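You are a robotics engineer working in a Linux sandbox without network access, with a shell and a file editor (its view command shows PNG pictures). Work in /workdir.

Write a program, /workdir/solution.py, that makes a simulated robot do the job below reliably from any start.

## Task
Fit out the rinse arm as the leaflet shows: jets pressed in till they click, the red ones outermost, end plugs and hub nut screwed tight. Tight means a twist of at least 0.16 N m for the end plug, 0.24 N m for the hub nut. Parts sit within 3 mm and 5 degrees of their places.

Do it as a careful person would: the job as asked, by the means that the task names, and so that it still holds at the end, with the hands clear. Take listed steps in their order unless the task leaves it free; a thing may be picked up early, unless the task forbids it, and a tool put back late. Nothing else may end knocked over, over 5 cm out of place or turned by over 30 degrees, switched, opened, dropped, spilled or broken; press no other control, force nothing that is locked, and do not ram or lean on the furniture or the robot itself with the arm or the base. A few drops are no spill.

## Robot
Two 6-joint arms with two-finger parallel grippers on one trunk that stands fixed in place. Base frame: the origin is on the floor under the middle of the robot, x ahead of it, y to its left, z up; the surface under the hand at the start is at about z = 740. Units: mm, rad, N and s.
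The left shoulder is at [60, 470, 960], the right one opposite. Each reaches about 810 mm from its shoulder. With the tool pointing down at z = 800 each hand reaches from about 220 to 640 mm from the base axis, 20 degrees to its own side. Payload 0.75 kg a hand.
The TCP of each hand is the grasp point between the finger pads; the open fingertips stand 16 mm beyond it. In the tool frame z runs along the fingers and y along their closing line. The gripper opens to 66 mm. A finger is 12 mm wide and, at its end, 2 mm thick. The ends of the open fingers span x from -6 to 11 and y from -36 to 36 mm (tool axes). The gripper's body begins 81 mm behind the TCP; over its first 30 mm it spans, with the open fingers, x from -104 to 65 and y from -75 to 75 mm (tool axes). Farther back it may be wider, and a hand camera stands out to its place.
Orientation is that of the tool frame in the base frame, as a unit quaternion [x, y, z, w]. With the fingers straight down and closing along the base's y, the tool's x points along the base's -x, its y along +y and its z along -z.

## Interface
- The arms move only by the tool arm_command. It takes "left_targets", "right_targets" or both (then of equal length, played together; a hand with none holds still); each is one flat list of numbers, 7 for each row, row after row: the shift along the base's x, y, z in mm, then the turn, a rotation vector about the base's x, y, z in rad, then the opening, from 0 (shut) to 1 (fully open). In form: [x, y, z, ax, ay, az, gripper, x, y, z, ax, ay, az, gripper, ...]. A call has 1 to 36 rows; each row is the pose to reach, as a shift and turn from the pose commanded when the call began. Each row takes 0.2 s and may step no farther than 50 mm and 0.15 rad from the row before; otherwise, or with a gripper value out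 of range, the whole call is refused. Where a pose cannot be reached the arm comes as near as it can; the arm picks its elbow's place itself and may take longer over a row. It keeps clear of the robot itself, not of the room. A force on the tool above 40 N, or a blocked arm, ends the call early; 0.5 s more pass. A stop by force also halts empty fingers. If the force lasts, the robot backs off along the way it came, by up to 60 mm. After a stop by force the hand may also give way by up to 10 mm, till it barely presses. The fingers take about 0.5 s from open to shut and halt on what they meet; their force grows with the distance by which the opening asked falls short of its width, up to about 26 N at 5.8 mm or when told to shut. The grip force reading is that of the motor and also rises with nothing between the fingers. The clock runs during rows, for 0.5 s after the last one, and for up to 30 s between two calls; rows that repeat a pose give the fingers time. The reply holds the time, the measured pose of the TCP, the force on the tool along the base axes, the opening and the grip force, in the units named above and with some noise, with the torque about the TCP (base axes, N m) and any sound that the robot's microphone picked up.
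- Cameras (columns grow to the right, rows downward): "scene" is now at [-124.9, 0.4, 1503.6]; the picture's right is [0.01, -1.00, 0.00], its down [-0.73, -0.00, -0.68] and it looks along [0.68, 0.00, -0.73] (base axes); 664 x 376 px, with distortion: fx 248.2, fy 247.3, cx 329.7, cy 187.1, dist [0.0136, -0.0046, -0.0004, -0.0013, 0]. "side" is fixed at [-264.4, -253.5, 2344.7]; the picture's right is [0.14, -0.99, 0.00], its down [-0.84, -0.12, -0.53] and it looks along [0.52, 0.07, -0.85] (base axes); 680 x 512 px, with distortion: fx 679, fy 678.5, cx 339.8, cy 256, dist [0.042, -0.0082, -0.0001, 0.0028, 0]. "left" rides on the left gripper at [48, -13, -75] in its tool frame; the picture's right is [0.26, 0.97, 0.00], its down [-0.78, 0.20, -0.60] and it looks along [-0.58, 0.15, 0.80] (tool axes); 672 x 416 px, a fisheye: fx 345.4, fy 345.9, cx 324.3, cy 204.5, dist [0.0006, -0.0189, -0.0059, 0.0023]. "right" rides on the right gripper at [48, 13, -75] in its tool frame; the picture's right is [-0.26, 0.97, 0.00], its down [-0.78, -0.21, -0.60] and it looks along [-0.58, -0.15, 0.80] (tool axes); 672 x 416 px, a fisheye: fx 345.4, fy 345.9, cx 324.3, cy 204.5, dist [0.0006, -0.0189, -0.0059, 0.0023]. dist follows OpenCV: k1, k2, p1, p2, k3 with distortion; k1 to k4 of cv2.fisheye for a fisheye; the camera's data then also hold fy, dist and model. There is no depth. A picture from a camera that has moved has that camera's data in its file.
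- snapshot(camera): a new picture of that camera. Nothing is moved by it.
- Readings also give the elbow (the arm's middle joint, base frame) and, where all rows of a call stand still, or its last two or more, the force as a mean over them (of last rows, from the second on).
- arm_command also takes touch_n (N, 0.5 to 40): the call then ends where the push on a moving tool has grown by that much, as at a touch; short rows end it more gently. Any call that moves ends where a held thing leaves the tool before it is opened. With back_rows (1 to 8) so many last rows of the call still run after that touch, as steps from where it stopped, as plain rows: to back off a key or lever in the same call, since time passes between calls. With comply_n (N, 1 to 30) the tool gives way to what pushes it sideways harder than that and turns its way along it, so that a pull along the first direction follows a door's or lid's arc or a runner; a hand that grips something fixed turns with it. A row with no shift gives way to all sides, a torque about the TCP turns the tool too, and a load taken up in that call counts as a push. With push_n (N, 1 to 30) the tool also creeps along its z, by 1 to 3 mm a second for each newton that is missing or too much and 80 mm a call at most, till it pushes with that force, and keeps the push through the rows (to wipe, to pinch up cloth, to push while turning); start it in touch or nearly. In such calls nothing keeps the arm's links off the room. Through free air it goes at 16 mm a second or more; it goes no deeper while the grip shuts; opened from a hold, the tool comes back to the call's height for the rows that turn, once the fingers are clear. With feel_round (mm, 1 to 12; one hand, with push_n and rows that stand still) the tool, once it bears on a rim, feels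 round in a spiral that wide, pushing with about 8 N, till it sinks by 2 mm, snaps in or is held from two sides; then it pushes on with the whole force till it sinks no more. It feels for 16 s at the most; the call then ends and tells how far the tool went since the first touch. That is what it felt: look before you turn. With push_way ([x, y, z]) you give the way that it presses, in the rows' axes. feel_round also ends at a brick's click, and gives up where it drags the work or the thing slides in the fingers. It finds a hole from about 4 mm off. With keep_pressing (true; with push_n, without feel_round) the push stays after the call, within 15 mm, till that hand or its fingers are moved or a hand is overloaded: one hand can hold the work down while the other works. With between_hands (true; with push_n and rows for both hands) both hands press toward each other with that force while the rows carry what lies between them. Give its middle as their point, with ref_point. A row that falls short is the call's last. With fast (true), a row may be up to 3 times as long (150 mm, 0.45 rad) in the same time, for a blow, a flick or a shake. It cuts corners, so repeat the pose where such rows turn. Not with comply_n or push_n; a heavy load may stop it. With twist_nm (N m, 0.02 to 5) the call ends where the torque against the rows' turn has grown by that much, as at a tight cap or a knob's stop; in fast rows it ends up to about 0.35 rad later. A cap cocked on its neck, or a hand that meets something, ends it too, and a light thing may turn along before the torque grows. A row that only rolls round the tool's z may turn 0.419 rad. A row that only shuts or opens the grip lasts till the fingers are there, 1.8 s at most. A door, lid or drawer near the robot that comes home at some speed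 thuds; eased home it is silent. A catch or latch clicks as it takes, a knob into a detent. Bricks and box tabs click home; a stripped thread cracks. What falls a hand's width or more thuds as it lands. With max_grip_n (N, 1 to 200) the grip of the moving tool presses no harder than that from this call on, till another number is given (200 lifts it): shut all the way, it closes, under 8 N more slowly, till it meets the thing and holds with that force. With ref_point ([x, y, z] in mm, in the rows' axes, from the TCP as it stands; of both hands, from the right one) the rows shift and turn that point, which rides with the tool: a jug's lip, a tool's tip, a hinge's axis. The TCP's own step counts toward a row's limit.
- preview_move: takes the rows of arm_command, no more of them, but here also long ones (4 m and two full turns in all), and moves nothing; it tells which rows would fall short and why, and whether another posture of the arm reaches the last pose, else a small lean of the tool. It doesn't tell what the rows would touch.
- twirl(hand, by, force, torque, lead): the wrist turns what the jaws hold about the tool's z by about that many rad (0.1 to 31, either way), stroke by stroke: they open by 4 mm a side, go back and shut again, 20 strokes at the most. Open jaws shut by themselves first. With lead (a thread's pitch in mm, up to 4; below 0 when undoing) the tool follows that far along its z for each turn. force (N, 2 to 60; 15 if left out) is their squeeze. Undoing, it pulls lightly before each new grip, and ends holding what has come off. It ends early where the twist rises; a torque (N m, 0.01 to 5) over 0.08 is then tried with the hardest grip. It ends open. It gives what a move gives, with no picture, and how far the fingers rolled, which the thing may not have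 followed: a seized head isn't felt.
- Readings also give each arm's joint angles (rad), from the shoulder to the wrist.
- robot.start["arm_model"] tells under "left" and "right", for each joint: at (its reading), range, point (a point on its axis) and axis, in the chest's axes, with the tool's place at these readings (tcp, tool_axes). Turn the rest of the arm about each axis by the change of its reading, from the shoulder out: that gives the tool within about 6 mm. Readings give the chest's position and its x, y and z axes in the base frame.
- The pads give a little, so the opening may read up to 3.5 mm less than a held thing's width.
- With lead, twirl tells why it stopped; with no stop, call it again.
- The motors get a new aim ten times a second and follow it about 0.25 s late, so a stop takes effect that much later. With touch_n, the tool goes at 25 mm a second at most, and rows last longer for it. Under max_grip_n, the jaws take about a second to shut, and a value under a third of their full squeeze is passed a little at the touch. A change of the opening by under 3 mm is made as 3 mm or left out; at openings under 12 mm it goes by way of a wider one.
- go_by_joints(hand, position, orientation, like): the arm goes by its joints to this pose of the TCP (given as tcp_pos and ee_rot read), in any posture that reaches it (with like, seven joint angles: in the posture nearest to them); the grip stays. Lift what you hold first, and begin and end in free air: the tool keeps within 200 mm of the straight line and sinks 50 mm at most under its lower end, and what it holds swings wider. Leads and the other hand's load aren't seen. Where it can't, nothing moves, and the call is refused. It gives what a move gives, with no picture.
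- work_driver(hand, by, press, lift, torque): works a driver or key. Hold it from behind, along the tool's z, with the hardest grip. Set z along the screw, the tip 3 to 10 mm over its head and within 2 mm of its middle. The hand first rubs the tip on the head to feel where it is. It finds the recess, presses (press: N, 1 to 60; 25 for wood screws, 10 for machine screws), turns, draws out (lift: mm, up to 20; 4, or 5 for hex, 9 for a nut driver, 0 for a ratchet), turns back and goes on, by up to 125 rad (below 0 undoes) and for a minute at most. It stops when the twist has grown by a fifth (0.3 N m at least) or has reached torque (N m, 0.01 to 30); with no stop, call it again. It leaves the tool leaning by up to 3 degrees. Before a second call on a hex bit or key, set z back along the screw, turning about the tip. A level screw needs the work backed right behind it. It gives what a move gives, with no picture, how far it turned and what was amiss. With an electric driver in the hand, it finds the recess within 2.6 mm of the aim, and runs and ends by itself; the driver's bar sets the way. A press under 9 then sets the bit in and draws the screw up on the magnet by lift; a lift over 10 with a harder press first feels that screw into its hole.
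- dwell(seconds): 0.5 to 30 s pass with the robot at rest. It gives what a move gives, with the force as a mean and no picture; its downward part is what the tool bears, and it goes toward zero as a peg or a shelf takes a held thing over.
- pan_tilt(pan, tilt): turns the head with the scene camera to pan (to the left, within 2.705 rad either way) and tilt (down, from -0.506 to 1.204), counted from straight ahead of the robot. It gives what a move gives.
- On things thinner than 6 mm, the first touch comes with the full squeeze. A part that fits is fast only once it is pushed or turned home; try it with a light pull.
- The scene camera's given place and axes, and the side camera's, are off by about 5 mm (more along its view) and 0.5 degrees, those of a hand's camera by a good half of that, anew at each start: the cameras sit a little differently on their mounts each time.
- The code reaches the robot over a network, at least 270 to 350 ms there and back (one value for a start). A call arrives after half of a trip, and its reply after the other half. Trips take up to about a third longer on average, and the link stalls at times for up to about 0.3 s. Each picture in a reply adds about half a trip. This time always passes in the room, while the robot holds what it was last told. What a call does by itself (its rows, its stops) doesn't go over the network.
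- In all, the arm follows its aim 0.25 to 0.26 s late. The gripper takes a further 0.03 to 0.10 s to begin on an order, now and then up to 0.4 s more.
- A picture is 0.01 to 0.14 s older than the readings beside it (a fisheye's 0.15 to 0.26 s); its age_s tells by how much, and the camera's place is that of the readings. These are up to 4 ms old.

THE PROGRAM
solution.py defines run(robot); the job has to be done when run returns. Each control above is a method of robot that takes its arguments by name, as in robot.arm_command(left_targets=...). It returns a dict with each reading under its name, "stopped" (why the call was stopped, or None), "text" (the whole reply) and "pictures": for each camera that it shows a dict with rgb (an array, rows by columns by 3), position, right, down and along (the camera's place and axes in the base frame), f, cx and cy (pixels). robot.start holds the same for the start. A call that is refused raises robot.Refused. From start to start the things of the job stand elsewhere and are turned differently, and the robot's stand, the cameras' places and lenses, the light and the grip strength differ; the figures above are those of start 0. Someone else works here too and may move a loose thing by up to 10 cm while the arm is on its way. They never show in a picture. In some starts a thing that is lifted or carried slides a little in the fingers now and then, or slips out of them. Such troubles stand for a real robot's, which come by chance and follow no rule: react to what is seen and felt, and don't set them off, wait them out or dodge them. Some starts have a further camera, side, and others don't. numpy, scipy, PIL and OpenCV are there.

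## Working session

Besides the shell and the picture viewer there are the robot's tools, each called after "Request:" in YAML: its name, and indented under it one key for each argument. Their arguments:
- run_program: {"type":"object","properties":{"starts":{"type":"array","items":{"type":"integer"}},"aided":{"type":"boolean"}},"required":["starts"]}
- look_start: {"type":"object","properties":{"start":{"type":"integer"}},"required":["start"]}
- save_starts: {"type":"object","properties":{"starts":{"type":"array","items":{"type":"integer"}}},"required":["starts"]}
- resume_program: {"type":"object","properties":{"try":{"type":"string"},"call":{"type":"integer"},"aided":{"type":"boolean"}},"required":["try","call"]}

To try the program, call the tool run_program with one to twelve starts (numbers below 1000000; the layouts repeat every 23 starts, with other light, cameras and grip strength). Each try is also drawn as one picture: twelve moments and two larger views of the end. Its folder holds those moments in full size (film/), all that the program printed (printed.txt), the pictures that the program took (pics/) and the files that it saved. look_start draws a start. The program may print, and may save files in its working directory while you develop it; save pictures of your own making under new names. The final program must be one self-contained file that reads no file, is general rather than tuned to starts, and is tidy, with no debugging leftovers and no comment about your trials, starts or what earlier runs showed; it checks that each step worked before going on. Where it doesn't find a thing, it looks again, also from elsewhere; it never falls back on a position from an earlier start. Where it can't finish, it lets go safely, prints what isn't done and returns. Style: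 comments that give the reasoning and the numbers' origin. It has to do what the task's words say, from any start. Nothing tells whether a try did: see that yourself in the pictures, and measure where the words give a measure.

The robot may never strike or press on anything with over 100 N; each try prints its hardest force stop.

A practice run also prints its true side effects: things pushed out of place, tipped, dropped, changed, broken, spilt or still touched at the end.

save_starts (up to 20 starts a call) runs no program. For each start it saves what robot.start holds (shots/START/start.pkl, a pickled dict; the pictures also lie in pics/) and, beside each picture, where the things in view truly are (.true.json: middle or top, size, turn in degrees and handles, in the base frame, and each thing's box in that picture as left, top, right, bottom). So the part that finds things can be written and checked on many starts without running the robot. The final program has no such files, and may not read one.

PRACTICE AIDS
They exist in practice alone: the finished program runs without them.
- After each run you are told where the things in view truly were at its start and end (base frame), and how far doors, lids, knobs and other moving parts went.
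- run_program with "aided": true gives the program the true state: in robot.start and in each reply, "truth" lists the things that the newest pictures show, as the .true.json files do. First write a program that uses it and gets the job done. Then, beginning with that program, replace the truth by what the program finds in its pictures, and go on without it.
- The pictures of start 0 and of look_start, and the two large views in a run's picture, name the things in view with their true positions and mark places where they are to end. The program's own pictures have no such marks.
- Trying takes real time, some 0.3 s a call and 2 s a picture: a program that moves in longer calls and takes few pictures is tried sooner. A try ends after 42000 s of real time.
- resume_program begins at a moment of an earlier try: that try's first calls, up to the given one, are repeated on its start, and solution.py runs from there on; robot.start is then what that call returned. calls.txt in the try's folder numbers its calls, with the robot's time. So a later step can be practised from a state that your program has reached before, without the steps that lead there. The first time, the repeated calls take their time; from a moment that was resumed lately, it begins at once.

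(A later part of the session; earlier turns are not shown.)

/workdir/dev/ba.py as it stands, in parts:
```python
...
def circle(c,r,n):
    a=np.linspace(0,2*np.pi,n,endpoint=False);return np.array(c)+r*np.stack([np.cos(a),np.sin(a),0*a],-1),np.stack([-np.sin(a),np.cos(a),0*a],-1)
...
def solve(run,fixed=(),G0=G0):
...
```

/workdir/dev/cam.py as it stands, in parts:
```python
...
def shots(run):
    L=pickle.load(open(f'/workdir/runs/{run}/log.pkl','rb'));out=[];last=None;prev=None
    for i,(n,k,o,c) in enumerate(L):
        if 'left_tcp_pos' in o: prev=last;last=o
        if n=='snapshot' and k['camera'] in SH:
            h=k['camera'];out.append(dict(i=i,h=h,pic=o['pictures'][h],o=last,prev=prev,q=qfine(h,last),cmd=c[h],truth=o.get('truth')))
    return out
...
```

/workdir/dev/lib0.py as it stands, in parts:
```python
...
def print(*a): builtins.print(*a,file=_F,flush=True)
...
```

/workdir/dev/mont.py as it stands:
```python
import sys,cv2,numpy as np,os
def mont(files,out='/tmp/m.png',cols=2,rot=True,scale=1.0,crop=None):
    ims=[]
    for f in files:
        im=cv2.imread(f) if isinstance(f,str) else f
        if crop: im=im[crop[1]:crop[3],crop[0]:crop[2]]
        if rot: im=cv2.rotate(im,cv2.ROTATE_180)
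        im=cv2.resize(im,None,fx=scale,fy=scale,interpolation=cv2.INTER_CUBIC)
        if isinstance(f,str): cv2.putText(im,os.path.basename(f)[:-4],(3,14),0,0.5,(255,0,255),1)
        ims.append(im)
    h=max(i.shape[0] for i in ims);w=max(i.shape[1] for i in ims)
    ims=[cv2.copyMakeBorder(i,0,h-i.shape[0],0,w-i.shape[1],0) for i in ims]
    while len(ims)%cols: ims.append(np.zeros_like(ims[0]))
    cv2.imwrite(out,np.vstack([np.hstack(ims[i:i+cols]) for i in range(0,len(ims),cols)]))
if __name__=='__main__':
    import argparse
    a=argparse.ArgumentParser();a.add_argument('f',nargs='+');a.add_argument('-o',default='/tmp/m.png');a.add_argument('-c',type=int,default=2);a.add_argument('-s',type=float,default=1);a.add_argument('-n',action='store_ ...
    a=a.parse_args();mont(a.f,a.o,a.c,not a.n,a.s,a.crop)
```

View /tmp/m.png

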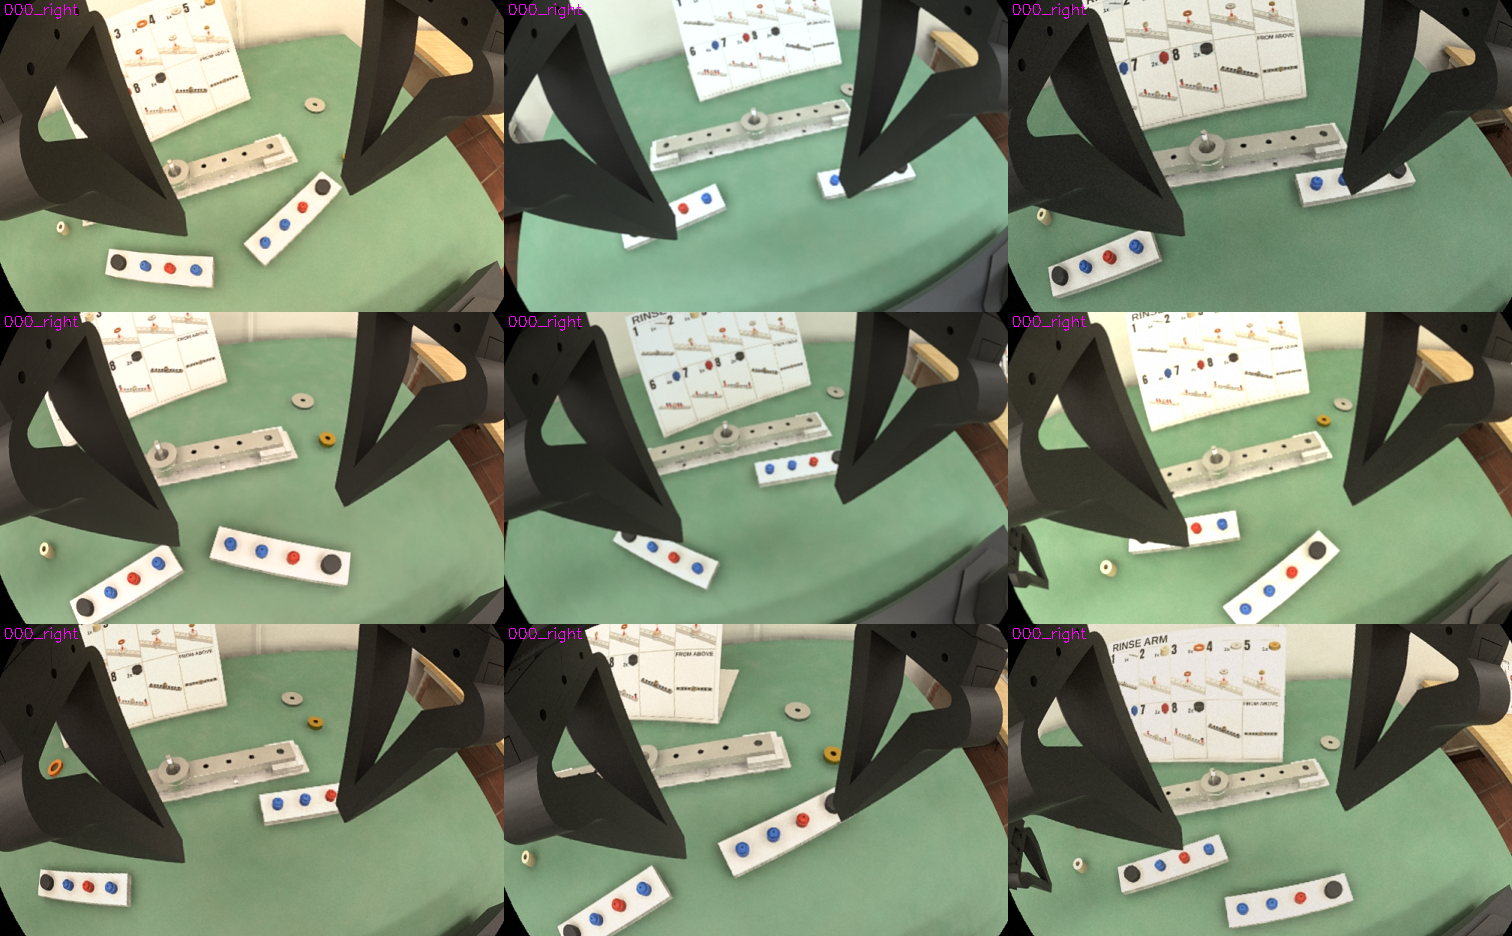

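```bash
mkdir -p /workdir/src; cd /workdir/src
cat > 1_geometry.py <<'E'
import cv2
import numpy as np
from scipy import ndimage
from scipy.spatial import ConvexHull
from scipy.spatial.transform import Rotation

# ----------------------------------------------------------------------------
# Poses (4 x 4 matrices, mm) and the arms' kinematics
# ----------------------------------------------------------------------------

UP = np.array([0.0, 0.0, 1.0])


def unit(v):
    return v / np.maximum(np.linalg.norm(v, axis=-1, keepdims=True), 1e-9)


def turn(vector):
    return cv2.Rodrigues(np.array(vector, float))[0]


def turn_between(start, end):
    """Rotation vector that takes one pose's axes to the other's."""
    return Rotation.from_matrix(end[:3, :3] @ start[:3, :3].T).as_rotvec()


def pose(place=(0, 0, 0), axes=None):
    matrix = np.eye(4)
    matrix[:3, 3] = place
    if axes is not None:
        matrix[:3, :3] = axes
    return matrix


def inverse(matrix):
    axes = matrix[:3, :3].T
    return pose(-axes @ matrix[:3, 3], axes)


def carry(matrix, points):
    return np.asarray(points, float) @ matrix[:3, :3].T + matrix[:3, 3]


def nudged(matrix, shift, rotation=(0, 0, 0)):
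    """The pose shifted, and turned about its own origin, in its parent's axes."""
    return pose(matrix[:3, 3] + shift, turn(rotation) @ matrix[:3, :3])


def raised(matrix, height):
    return nudged(matrix, height * UP)


def heading(yaw):
    return np.array([np.cos(yaw), np.sin(yaw), 0.0])


def tool_axes(yaw, pitch):
    """Fingers down and closing level, their tips leaning by pitch toward yaw."""
    return turn([0, 0, yaw]) @ turn([0, np.pi - pitch, 0])


# The link lengths and joint signs are those of robot.start["arm_model"],
# written as a closed form so that the inverse is exact.
SHOULDER = {"left": np.array([60.0, 470, 960]), "right": np.array([60.0, -470, 960])}
JOINT_SIGNS = {"left": np.array([-1.0, 1, 1, -1, 1, -1]), "right": np.ones(6)}
UPPER_ARM = np.array([60.0, 0, 300])
FOREARM = 300.0
WRIST_TO_TCP = 199.7
FLANGE = np.array([[0.0, 0, 1], [0, 1, 0], [-1, 0, 0]])


def chain(side, q):
    """The tool's pose, and the direction of and a point on each joint's axis."""
    base = turn([0, 0, q[0]])
    elbow = SHOULDER[side] + base @ turn([0, q[1], 0]) @ UPPER_ARM
    fore = base @ turn([0, q[1] + q[2] - np.pi / 2, 0])
    wrist = elbow + fore[:, 0] * FOREARM
    rolled = fore @ turn([q[3], 0, 0])
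    hand = rolled @ turn([0, q[4], 0]) @ turn([q[5], 0, 0])
    axes = np.array([UP, base[:, 1], base[:, 1], fore[:, 0], rolled[:, 1], hand[:, 0]])
    points = np.array([SHOULDER[side], SHOULDER[side], elbow, wrist, wrist, wrist])
    return pose(wrist + hand[:, 0] * WRIST_TO_TCP, hand @ FLANGE), axes, points


def jacobian(side, q, point=None):
    """Shift of a point that rides with the tool, and the tool's turn, per joint."""
    tool, axes, points = chain(side, q)
    point = tool[:3, 3] if point is None else point
    return np.vstack([np.cross(axes, point - points).T, axes.T])


def wrist_offset(side, tool):
    return tool[:3, 3] - tool[:3, 2] * WRIST_TO_TCP - SHOULDER[side]


def solve_joints(side, tool):
    """Joint angles with the elbow up; beyond reach, those of the stretched arm."""
    wrist = wrist_offset(side, tool)
    upper = np.linalg.norm(UPPER_ARM)
    cosine = (wrist @ wrist - upper ** 2 - FOREARM ** 2) / (2 * upper * FOREARM)
    bend = np.arccos(np.clip(cosine, -1, 0.99))
    lean = np.arctan2(np.hypot(*wrist[:2]), wrist[2])
    lean -= np.arctan2(FOREARM * np.sin(bend), upper + FOREARM * np.cos(bend))
    crank = np.arctan2(UPPER_ARM[0], UPPER_ARM[2])
    swing = np.arctan2(wrist[1], wrist[0])
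    fore = turn([0, 0, swing]) @ turn([0, lean + bend - np.pi / 2, 0])
    m = fore.T @ tool[:3, :3] @ FLANGE.T
    return np.array([swing, lean - crank, bend + crank, np.arctan2(m[1, 0], -m[2, 0]),
                     np.arccos(np.clip(m[0, 0], -1, 1)), np.arctan2(m[0, 1], m[0, 2])])


def camera_mount(side):
    """The hand camera in the tool's frame (x right, y down, z along), as designed."""
    s = 1 if side == "right" else -1
    along = unit(np.array([-0.5768, -0.1538 * s, 0.8023]))
    down = unit(np.cross(along, [-0.2573 * s, 0.9663, 0]))
    return pose([48.3, 12.8 * s, -75], np.column_stack([np.cross(down, along), down, along]))


E
cat > 2_shapes.py <<'E'
# ----------------------------------------------------------------------------
# Shapes: the edges that are matched in pictures and the solids that hide them
# ----------------------------------------------------------------------------

def ring(radius, z, count=24, centre=(0, 0)):
    angle = np.linspace(0, 2 * np.pi, count, endpoint=False)
    return np.column_stack([centre[0] + radius * np.cos(angle),
                            centre[1] + radius * np.sin(angle), np.full(count, z)])


def box(xs, ys, zs):
    return np.array([(x, y, z) for x in xs for y in ys for z in zs], float)


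def line_edge(start, end, count, bright=(0, 0, 0)):
    """Rows of: point, step to the next point, direction of the brighter side if known."""
    step = np.subtract(end, start) / count
    points = start + (np.arange(count)[:, None] + 0.5) * step
    return np.hstack([points, np.tile(step, (count, 1)), np.tile(bright, (count, 1))])


def rim_edge(radius, z, centre=(0, 0), dark_inside=False):
    count = int(12 + 2 * radius)
    outward = ring(1, 0, count)
    step = np.cross(UP, outward) * 2 * np.pi * radius / count
    return np.hstack([ring(radius, z, count, centre), step, outward * dark_inside])


class Shape:
    """Fixed edges, walls of revolution (r0, z0, r1, z1) and convex solids."""

    def __init__(self, edges=(), walls=(), solids=(), margin=-0.3):
        self.fixed_edges = np.vstack([np.zeros((0, 9)), *edges])
        self.walls = list(walls)
        self.corners = [np.vstack([ring(r0, z0), ring(r1, z1)]) for r0, z0, r1, z1 in walls]
        self.corners += list(solids)
        # A margin under zero keeps a solid from hiding the edges on its own surface.
        self.planes = [np.unique(ConvexHull(c).equations.round(6), axis=0) - [0, 0, 0, margin]
                       for c in self.corners]

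    def edges(self, eye):
        """The fixed edges, and the walls' outlines as they are seen from eye."""
        rows = [self.fixed_edges]
        bearing, distance = np.arctan2(eye[1], eye[0]), np.hypot(eye[0], eye[1])
        for r0, z0, r1, z1 in self.walls:
            radius_at_eye = r0 + (r1 - r0) * (eye[2] - z0) / (z1 - z0)
            if abs(radius_at_eye) < 0.9 * distance:
                for sign in (-1, 1):
                    out = heading(bearing + sign * np.arccos(radius_at_eye / distance))
                    rows.append(line_edge(r0 * out + z0 * UP, r1 * out + z1 * UP,
                                          int(1 + (z1 - z0) / 1.5)))
        return np.vstack(rows)

    def hides(self, eye, points):
        """Whether the sight line to each point passes through one of the solids."""
        hidden = np.zeros(len(points), bool)
        for planes in self.planes:
            outside = planes[:, :3] @ eye + planes[:, 3]
            rate = (points - eye) @ planes[:, :3].T
            crossing = -outside / np.where(np.abs(rate) < 1e-9, 1e-9, rate)
            enter = np.where(rate < 0, crossing, 0).max(1)
            leave = np.where(rate >= 0, crossing, 1).min(1)
            hidden |= np.maximum(enter, 0) < np.minimum(leave, 1)
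        return hidden


def turned_shape(walls, bore=None):
    rims = sorted({end for r0, z0, r1, z1 in walls for end in ((r0, z0), (r1, z1))})
    edges = [rim_edge(r, z) for r, z in rims]
    if bore:
        edges.append(rim_edge(bore, walls[-1][3]))
    return Shape(edges, walls)


def finger_shape(gap):
    """Both fingers in the tool's frame, measured in the hand cameras' pictures.

    The edges are the three that border the gap: the tip, the far inner edge and the
    near outer edge.  The solids (blade and knuckle) are a little too large.
    """
    outline = [((0.5, -0.04, 15.85), (7, 0.08, 16.1), (0, -1, 1)),
               ((-2.02, 0.25, 13), (-14.58, 3.71, -22), (-1, -1, 0)),
               ((9.35, 3.45, 13), (13.23, 11.42, -6), (1, 1, 0))]
    blade = np.vstack([box((-1, 8.5), (0, 2), [16]), box((-14.6, 16.5), (3.7, 18), [-22]),
                       box((-30, 23), (7, 25), [-60]), box((-22, 22), (7, 25), [-85])])
    knuckle = np.vstack([box((10, 19), (6, 23), [-34]), box((10, 30), (7, 25), (-45, -58))])
    edges, solids = [], []
    for mirror in np.array([(1, 1, 1), (1, -1, 1)]):
        shift = mirror * (0, gap / 2, 0)
        edges += [line_edge(mirror * a + shift, mirror * b + shift, 10, mirror * bright)
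                  for a, b, bright in outline]
        solids += [mirror * blade + shift, mirror * knuckle + shift]
    return Shape(edges, solids=solids, margin=0.4)


# The rinse arm's own frame has its origin on the bar's top under the spindle and
# its y along the bar.  All sizes were measured in the hand cameras' pictures.
BAR_ABOVE_TABLE = 34.0
HUB_TOP = 10.0
SPINDLE_TOP = 42.0
BLUE_HOLES, RED_HOLES, PLUG_HOLES = (-55, -95, 55, 95), (-135, 135), (-187, 187)
HOLES = sorted(BLUE_HOLES + RED_HOLES + PLUG_HOLES)


def bar_shape(filled):
    """The rinse arm without those holes' rims that have been filled."""
    edges = [rim_edge(6.75 if y in PLUG_HOLES else 4.75, 0, (0, y), dark_inside=True)
             for y in HOLES if y not in filled]
    edges += [line_edge((18 * x, 32 * y, 0), (18 * x, 160 * y, 0), 40)
              for x in (-1, 1) for y in (-1, 1)]
    edges += [rim_edge(27, HUB_TOP), rim_edge(12.8, HUB_TOP)]
    return Shape(edges, [(27, 0, 27, HUB_TOP), (4.8, HUB_TOP, 4.8, SPINDLE_TOP - 3)])


class Kind:
    """A kind of part.  Its origin is the middle of the face that it rests on."""

    def __init__(self, name, walls, colour, bore=None, stem=None):
        self.name, self.colour, self.stem = name, np.array(colour), stem
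        self.radius, self.body, self.height = walls[0][0], walls[0][3], walls[-1][3]
        self.seated = turned_shape(walls, bore)
        self.whole = turned_shape([(stem, -8, stem, 0)] + walls, bore) if stem else self.seated


JET_WALLS = [(9, 0, 9, 12), (5.5, 12, 5.5, 14.5), (5.5, 14.5, 2.5, 17)]
BUSH = Kind("bearing bush", [(12.5, 0, 12.5, 20)], (0.25, 0.03, 0.15), bore=5.3)
SEAL = Kind("hub seal", [(22, 0, 22, 9)], (0.67, -0.5, -0.3), bore=13)
COVER = Kind("hub cover", [(25, 0, 25, 8)], (0.25, 0.1, 0.12), bore=5.5)
NUT = Kind("hub nut", [(16, 0, 16, 15)], (0.45, -0.7, -0.15), bore=5)
BLUE = Kind("blue jet", JET_WALLS, (-0.16, 0.68, -0.35), stem=4.5)
RED = Kind("red jet", JET_WALLS, (1.15, 0, -0.75), stem=4.5)
PLUG = Kind("end plug", [(14, 0, 14, 14)], (0.26, 0.17, -0.78), stem=6)
KINDS = (BUSH, SEAL, COVER, NUT, BLUE, RED, PLUG)


E
cat > 3_vision.py <<'E'
# ----------------------------------------------------------------------------
# Pictures
# ----------------------------------------------------------------------------

class Picture:
    """A hand camera's picture, with the arm's readings that go with it."""

    def __init__(self, data, side, joints, gap):
        self.side, self.joints, self.fingers = side, joints, finger_shape(gap)
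        self.rgb = np.asarray(data["rgb"], np.float32)
        self.size = np.array(self.rgb.shape[1::-1])
        self.focal = np.array([data["f"], data["fy"]])
        self.centre = np.array([data["cx"], data["cy"]])
        self.dist = data["dist"]

    def stretch(self, angle):
        k, square = self.dist, angle * angle
        return 1 + square * (k[0] + square * (k[1] + square * (k[2] + square * k[3])))

    def project(self, points):
        """Pixels of points in the camera's frame (the fisheye model of OpenCV)."""
        off_axis = np.maximum(np.hypot(points[..., 0], points[..., 1]), 1e-9)
        angle = np.arctan2(off_axis, points[..., 2])
        scale = angle * self.stretch(np.minimum(angle, 1.2)) / off_axis
        return points[..., :2] * scale[..., None] * self.focal + self.centre

    def rays(self, pixels):
        flat = (np.asarray(pixels, float) - self.centre) / self.focal
        angle = bent = np.linalg.norm(flat, axis=-1, keepdims=True)
        for _ in range(6):
            angle = bent / self.stretch(np.minimum(angle, 1.2))
        return np.concatenate([unit(flat) * np.sin(angle), np.cos(angle)], -1)

    def shows(self, pixels, border=6):
        # Beyond 1.02 focal lengths from the middle lie the lens's black corners.
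        inside = ((pixels > border) & (pixels < self.size - 1 - border)).all(-1)
        return inside & (np.linalg.norm((pixels - self.centre) / self.focal, axis=-1) < 1.02)

    def sample(self, pixels, image=None):
        image = self.rgb if image is None else image
        return cv2.remap(image, pixels.astype(np.float32), None, cv2.INTER_CUBIC,
                         borderMode=cv2.BORDER_REPLICATE)

    def outline(self, edges, view):
        """Pixels, normals (toward the brighter side) and lengths of edge pieces."""
        pixels = self.project(carry(view, edges[:, :3]))
        along = 10 * (self.project(carry(view, edges[:, :3] + 0.1 * edges[:, 3:6])) - pixels)
        normals = unit(along[:, ::-1] * (-1, 1))
        brighter = self.project(carry(view, edges[:, :3] + 0.1 * edges[:, 6:])) - pixels
        normals[(normals * brighter).sum(1) < 0] *= -1
        return pixels, normals, np.linalg.norm(along, axis=1)

    def find_edges(self, pixels, normals, signed, reach):
        """Offset along each normal to the clearest edge nearby, and whether there is one."""
        steps = np.arange(-reach - 1, reach + 1.01, 0.25)
        profile = self.sample(pixels[:, None] + steps[:, None] * normals[:, None])
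        slope = 4 * ndimage.gaussian_filter1d(profile, 2.5, axis=1, order=1, mode="nearest")
        strength = np.linalg.norm(slope, axis=2)
        strength[signed] = np.maximum(slope[signed].sum(2), 0) / np.sqrt(3)
        peaks = np.zeros_like(strength)
        middle = strength[:, 3:-3]
        peaks[:, 3:-3] = middle * (middle >= strength[:, 2:-4]) * (middle >= strength[:, 4:-2])
        best = np.argmax(peaks * np.exp(-(steps / reach) ** 2), axis=1).clip(1, len(steps) - 2)
        rows = np.arange(len(best))
        before, at, after = (strength[rows, best + k] for k in (-1, 0, 1))
        vertex = 0.5 * (before - after) / np.minimum(before - 2 * at + after, -1e-6)
        # Grain alone gives slopes of up to about 6 grey levels a pixel.
        return steps[best] + 0.25 * vertex.clip(-1, 1), peaks[rows, best] > 8


class Body:
    """A shape at a pose in the frame "table", "bar" or "tool".

    slack holds how far its pose may be off: three shifts and three turns.  After a
    fit, support is the share of its visible edges that the picture bears out, and
    seen is their length in pixels.
    """

    def __init__(self, shape, frame, at=None, slack=(0,) * 6):
        self.shape, self.frame = shape, frame
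        self.at = np.eye(4) if at is None else at
        self.slack = np.array(slack, float)
        self.support = self.seen = 0.0
        self.doubt = self.slack


# ----------------------------------------------------------------------------
# What is known of the robot's errors and of the rinse arm's place
# ----------------------------------------------------------------------------

class Estimate:
    """A Kalman filter fed with the edges in the hand cameras' pictures.

    For each arm it holds the joints' offsets (6), the camera's offset on its mount
    (6) and a rest that is valid only near the pose of the last picture (6); then
    the rinse arm's x, y, z and yaw.  The spreads are those that the task gives.
    """

    FIRST = {"left": 0, "right": 18}
    REST = np.array([1.0] * 3 + [0.004] * 3)

    def __init__(self):
        arm = np.r_[0.02, 0.02, 0.02, 0.05, 0.04, 0.04, [3.0] * 3, [0.004] * 3, self.REST]
        self.state = np.zeros(40)
        self.state[38] = 740 + BAR_ABOVE_TABLE
        self.covariance = np.diag(np.r_[arm, arm, 50, 50, 4, 0.3] ** 2)
        self.anchor = {side: np.eye(4) for side in SHOULDER}

    def part(self, side, state=None):
        state = self.state if state is None else state
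        return state[self.FIRST[side]:self.FIRST[side] + 18].reshape(3, 6)

    def nearness(self, side, tool):
        """How much of the rest still holds at a pose: it fades over about 150 mm."""
        anchor = self.anchor[side]
        moved = np.r_[tool[:3, 3] - anchor[:3, 3], 140 * (tool - anchor)[:3, :3].ravel()]
        return np.exp(-0.5 * (moved @ moved) / 150 ** 2)

    def tool(self, side, joints, state=None):
        """Where the tool truly is at these joint readings."""
        offsets, _, rest = self.part(side, state)
        tool = chain(side, joints + offsets)[0]
        rest = rest * self.nearness(side, tool)
        return nudged(tool, rest[:3], rest[3:])

    def joints(self, side, tool):
        """The joint readings at which the tool truly has this pose."""
        offsets, _, rest = self.part(side)
        rest = rest * self.nearness(side, tool)
        return solve_joints(side, nudged(tool, -rest[:3], -rest[3:])) - offsets

    def frame(self, name, state=None):
        """The frame "bar", or "table": the base frame lifted to the table's top."""
        x, y, z, yaw = (self.state if state is None else state)[36:]
        if name == "bar":
            return pose([x, y, z], turn([0, 0, yaw]))
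        return pose([0, 0, z - BAR_ABOVE_TABLE])

    def views(self, picture, state=None):
        """Each frame's pose in the camera's frame."""
        error = self.part(picture.side, state)[1]
        tool = inverse(nudged(camera_mount(picture.side), error[:3], error[3:]))
        base = tool @ inverse(self.tool(picture.side, picture.joints, state))
        return {"tool": tool, "base": base, "bar": base @ self.frame("bar", state),
                "table": base @ self.frame("table", state)}

    def arrive(self, picture):
        """Carry the rest over to the pose of a new picture."""
        side = picture.side
        tool = self.tool(side, picture.joints)
        keep = self.nearness(side, tool)
        rest = self.FIRST[side] + np.arange(12, 18)
        self.state[rest] *= keep
        self.covariance[rest] *= keep
        self.covariance[:, rest] *= keep
        self.covariance[rest, rest] += (1.03 - keep ** 2) * self.REST ** 2
        # The rinse arm lies loose in its cradle, with about a millimetre of play.
        self.covariance[[36, 37, 39], [36, 37, 39]] += np.array([0.2, 0.2, 0.001]) ** 2
        self.anchor[side] = tool

    def visible_edges(self, picture, bodies):
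        """For each body, the edge pieces that are in the picture and not hidden."""
        frames = self.views(picture)
        views = [frames[body.frame] @ body.at for body in bodies]
        blinds = [(body.shape, inverse(view)) for body, view in zip(bodies, views)]
        blinds.append((picture.fingers, inverse(frames["tool"])))
        result = []
        for body, view in zip(bodies, views):
            edges = body.shape.edges(inverse(view)[:3, 3])
            edges = edges[picture.shows(picture.project(carry(view, edges[:, :3])))]
            for shape, back in blinds:
                if body.shape is not picture.fingers or shape is not picture.fingers:
                    edges = edges[~shape.hides(back[:3, 3], carry(back @ view, edges[:, :3]))]
            result.append(edges)
        return result

    def adjust(self, picture, bodies, match, reaches, learn=True):
        """Gauss-Newton fit of the state and the bodies' free poses to a picture.

        match(reach) gives, for each body, points on it, the pixels where they are
        seen, the normals along which that is known, and weights.  Without learn,
        only the bodies are moved.
        """
        first = self.FIRST[picture.side]
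        free = np.r_[first:first + 18, 36:40] if learn else np.zeros(0, int)
        slack = np.concatenate([body.slack for body in bodies])
        loose = np.flatnonzero(slack)
        start, placed = self.state.copy(), [body.at for body in bodies]
        prior = np.diag(np.r_[np.zeros(len(free)), slack[loose] ** 2])
        prior[:len(free), :len(free)] = self.covariance[np.ix_(free, free)]
        information, scale = np.linalg.inv(prior), np.sqrt(np.diag(prior))

        def unpack(change):
            state, moves = start.copy(), np.zeros(len(slack))
            state[free] += change[:len(free)]
            moves[loose] = change[len(free):]
            return state, [nudged(at, m[:3], m[3:]) for at, m in zip(placed, moves.reshape(-1, 6))]

        def residuals(change, matches):
            state, poses = unpack(change)
            frames = self.views(picture, state)
            return np.concatenate([
                ((picture.project(carry(frames[body.frame] @ at, points)) - pixels) * normals).sum(1)
                for body, at, (points, pixels, normals, _) in zip(bodies, poses, matches)])

        change, hessian = np.zeros(len(scale)), information
        for reach in reaches:
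            matches = match(reach)
            miss = residuals(change, matches)
            slopes = np.column_stack([(residuals(change + step, matches) - miss) / step.sum()
                                      for step in np.diag(1e-3 * scale)])
            # Cauchy weights, so that edges of other things pull only a little.
            for _ in range(3):
                step = 0 * change if _ == 0 else step
                weights = np.concatenate([m[3] for m in matches])
                weights = weights / (1 + ((miss + slopes @ step) / (0.3 * reach)) ** 2)
                hessian = information + slopes.T @ (slopes * weights[:, None])
                step = -np.linalg.solve(hessian, information @ change + slopes.T @ (weights * miss))
            change = change + step
            self.state, poses = unpack(change)
            for body, at in zip(bodies, poses):
                body.at = at
        posterior = np.linalg.inv(hessian)
        slack[loose] = np.sqrt(np.diag(posterior))[len(free):]
        for body, doubt in zip(bodies, slack.reshape(-1, 6)):
            body.doubt = doubt
        if learn:
            # The other arm's errors follow through their correlation with these.
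            count = len(free)
            gain = self.covariance[:, free] @ information[:count, :count]
            self.state = start + gain @ change[:count]
            self.covariance += gain @ (posterior - prior)[:count, :count] @ gain.T
            self.covariance = (self.covariance + self.covariance.T) / 2

    def fit(self, picture, bodies, reaches=(6, 4, 3, 2, 1.5), learn=True):
        """Fit the bodies' edges to the picture, looking ever less far for them."""
        def match(reach):
            frames, matches = self.views(picture), []
            for body, edges in zip(bodies, self.visible_edges(picture, bodies)):
                pixels, normals, lengths = picture.outline(edges, frames[body.frame] @ body.at)
                offsets, found = np.zeros(0), np.zeros(0, bool)
                if len(edges):
                    offsets, found = picture.find_edges(pixels, normals, edges[:, 6:].any(1), reach)
                body.seen = lengths.sum()
                body.support = lengths[found & (np.abs(offsets) < 1)].sum() / max(body.seen, 1)
                # An edge is good to about 0.5 px, with errors alike over some 12 px.
                matches.append((edges[:, :3], pixels + offsets[:, None] * normals, normals,
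                                found * np.minimum(lengths, 12) / 12 / 0.5 ** 2))
            return matches

        self.adjust(picture, bodies, match, reaches, learn)
        match(2)


E
cat > ../dev/rec.py <<'E'
import pickle as _pk, builtins as _b, time as _time
_LOG=[];_F=open('log.txt','w')
def dbg(*a):
    _b.print(*[np.round(x,2) if isinstance(x,(np.ndarray,float)) else x for x in a],file=_F,flush=True)
np.set_printoptions(suppress=True,linewidth=220,precision=2)
def _strip(o):
    o=dict(o)
    if o.get('pictures'): o['pictures']={k:{**v,'rgb':None} for k,v in o['pictures'].items()}
    return o
class Recorder:
    def __init__(s,robot):
        s._r=robot;s.start=robot.start;s.Refused=robot.Refused;_LOG.append(('start',{},_strip(robot.start)));s._f=open('log.pkl','wb');_pk.dump(_LOG[-1],s._f);s.truth={}
        s._note(robot.start)
    def _note(s,o):
        if o.get('truth'): s.truth=o['truth']
    def __getattr__(s,name):
        def f(**k):
            o=getattr(s._r,name)(**k);_LOG.append((name,k,_strip(o)));_pk.dump(_LOG[-1],s._f);s._f.flush();s._note(o)
            for l in o['text'].split('\n'):
                if l and name!='snapshot' and not l.startswith(('t:','left_','right_','chest','head','left joints','right joints','stops so')): dbg('   >>',len(_LOG)-1,l[:200])
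            return o
        return f
def ncall(): return len(_LOG)-1
E
cat > ../dev/rp.py <<'E'
import sys,glob,pickle,os
exec(''.join(open(f).read() for f in sorted(glob.glob('/workdir/src/[1-4]_*.py'))))
sys.path.insert(0,'/workdir/dev')
from mont import mont
np.set_printoptions(suppress=True,linewidth=220,precision=2)
def overlay(E,pic,bodies,s=1,crop=None,solids=False):
    im=cv2.resize(np.clip(pic.rgb[...,::-1],0,255).astype(np.uint8),None,fx=s,fy=s,interpolation=cv2.INTER_CUBIC);fr=E.views(pic)
    for b,e in zip(bodies,E.visible_edges(pic,bodies)):
        for p in pic.project(carry(fr[b.frame]@b.at,e[:,:3])):
            cv2.circle(im,(int(((p[0]+.5)*s-.5)*16),int(((p[1]+.5)*s-.5)*16)),14 if s>1.5 else 9,(255,0,255),-1,cv2.LINE_AA,4)
    if solids:
        yy,xx=np.mgrid[:416:2,:672:2];back=inverse(fr['tool']);m=pic.fingers.hides(back[:3,3],carry(back,pic.rays(np.stack([xx,yy],-1).reshape(-1,2))*300)).reshape(xx.shape)
        m=cv2.resize(m.astype(np.uint8),im.shape[1::-1]);cv2.drawContours(im,cv2.findContours(m,cv2.RETR_LIST,cv2.CHAIN_APPROX_NONE)[0],-1,(0,255,255),1)
    if crop is not None:
        x,y,w,h=crop;x=int(np.clip(x-w/2,0,672-w));y=int(np.clip(y-h/2,0,416-h));im=im[int(y*s):int((y+h)*s),int(x*s):int((x+w)*s)]
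    return im
E
cd ../dev; cat > t1.py <<'E'
from rp import *
from cam import shots
import time
S=shots('007_start0');E=Estimate();E.state[36:38]=585,-150
out=[]
for s in S[:6:3]+S[9:10]:
    pic=Picture(s['pic'],s['h'],s['q'],s['o'][s['h']+'_finger_gap']);E.arrive(pic)
    f=Body(pic.fingers,'tool');t=time.time();E.fit(pic,[f],(20,14,8,4,2));print(time.time()-t,f.support,E.part(s['h'])[1])
    out.append(overlay(E,pic,[f],solids=True))
mont(out)
E
python t1.py
```

```text
0.03528547286987305 1.0 [ 2.59 -0.55  1.93 -0.   -0.    0.  ]
0.03494000434875488 1.0 [-0.67  1.52  0.7   0.   -0.   -0.  ]
0.03438305854797363 0.8484315536740904 [ 2.66 -0.55  1.99 -0.   -0.    0.  ]
```

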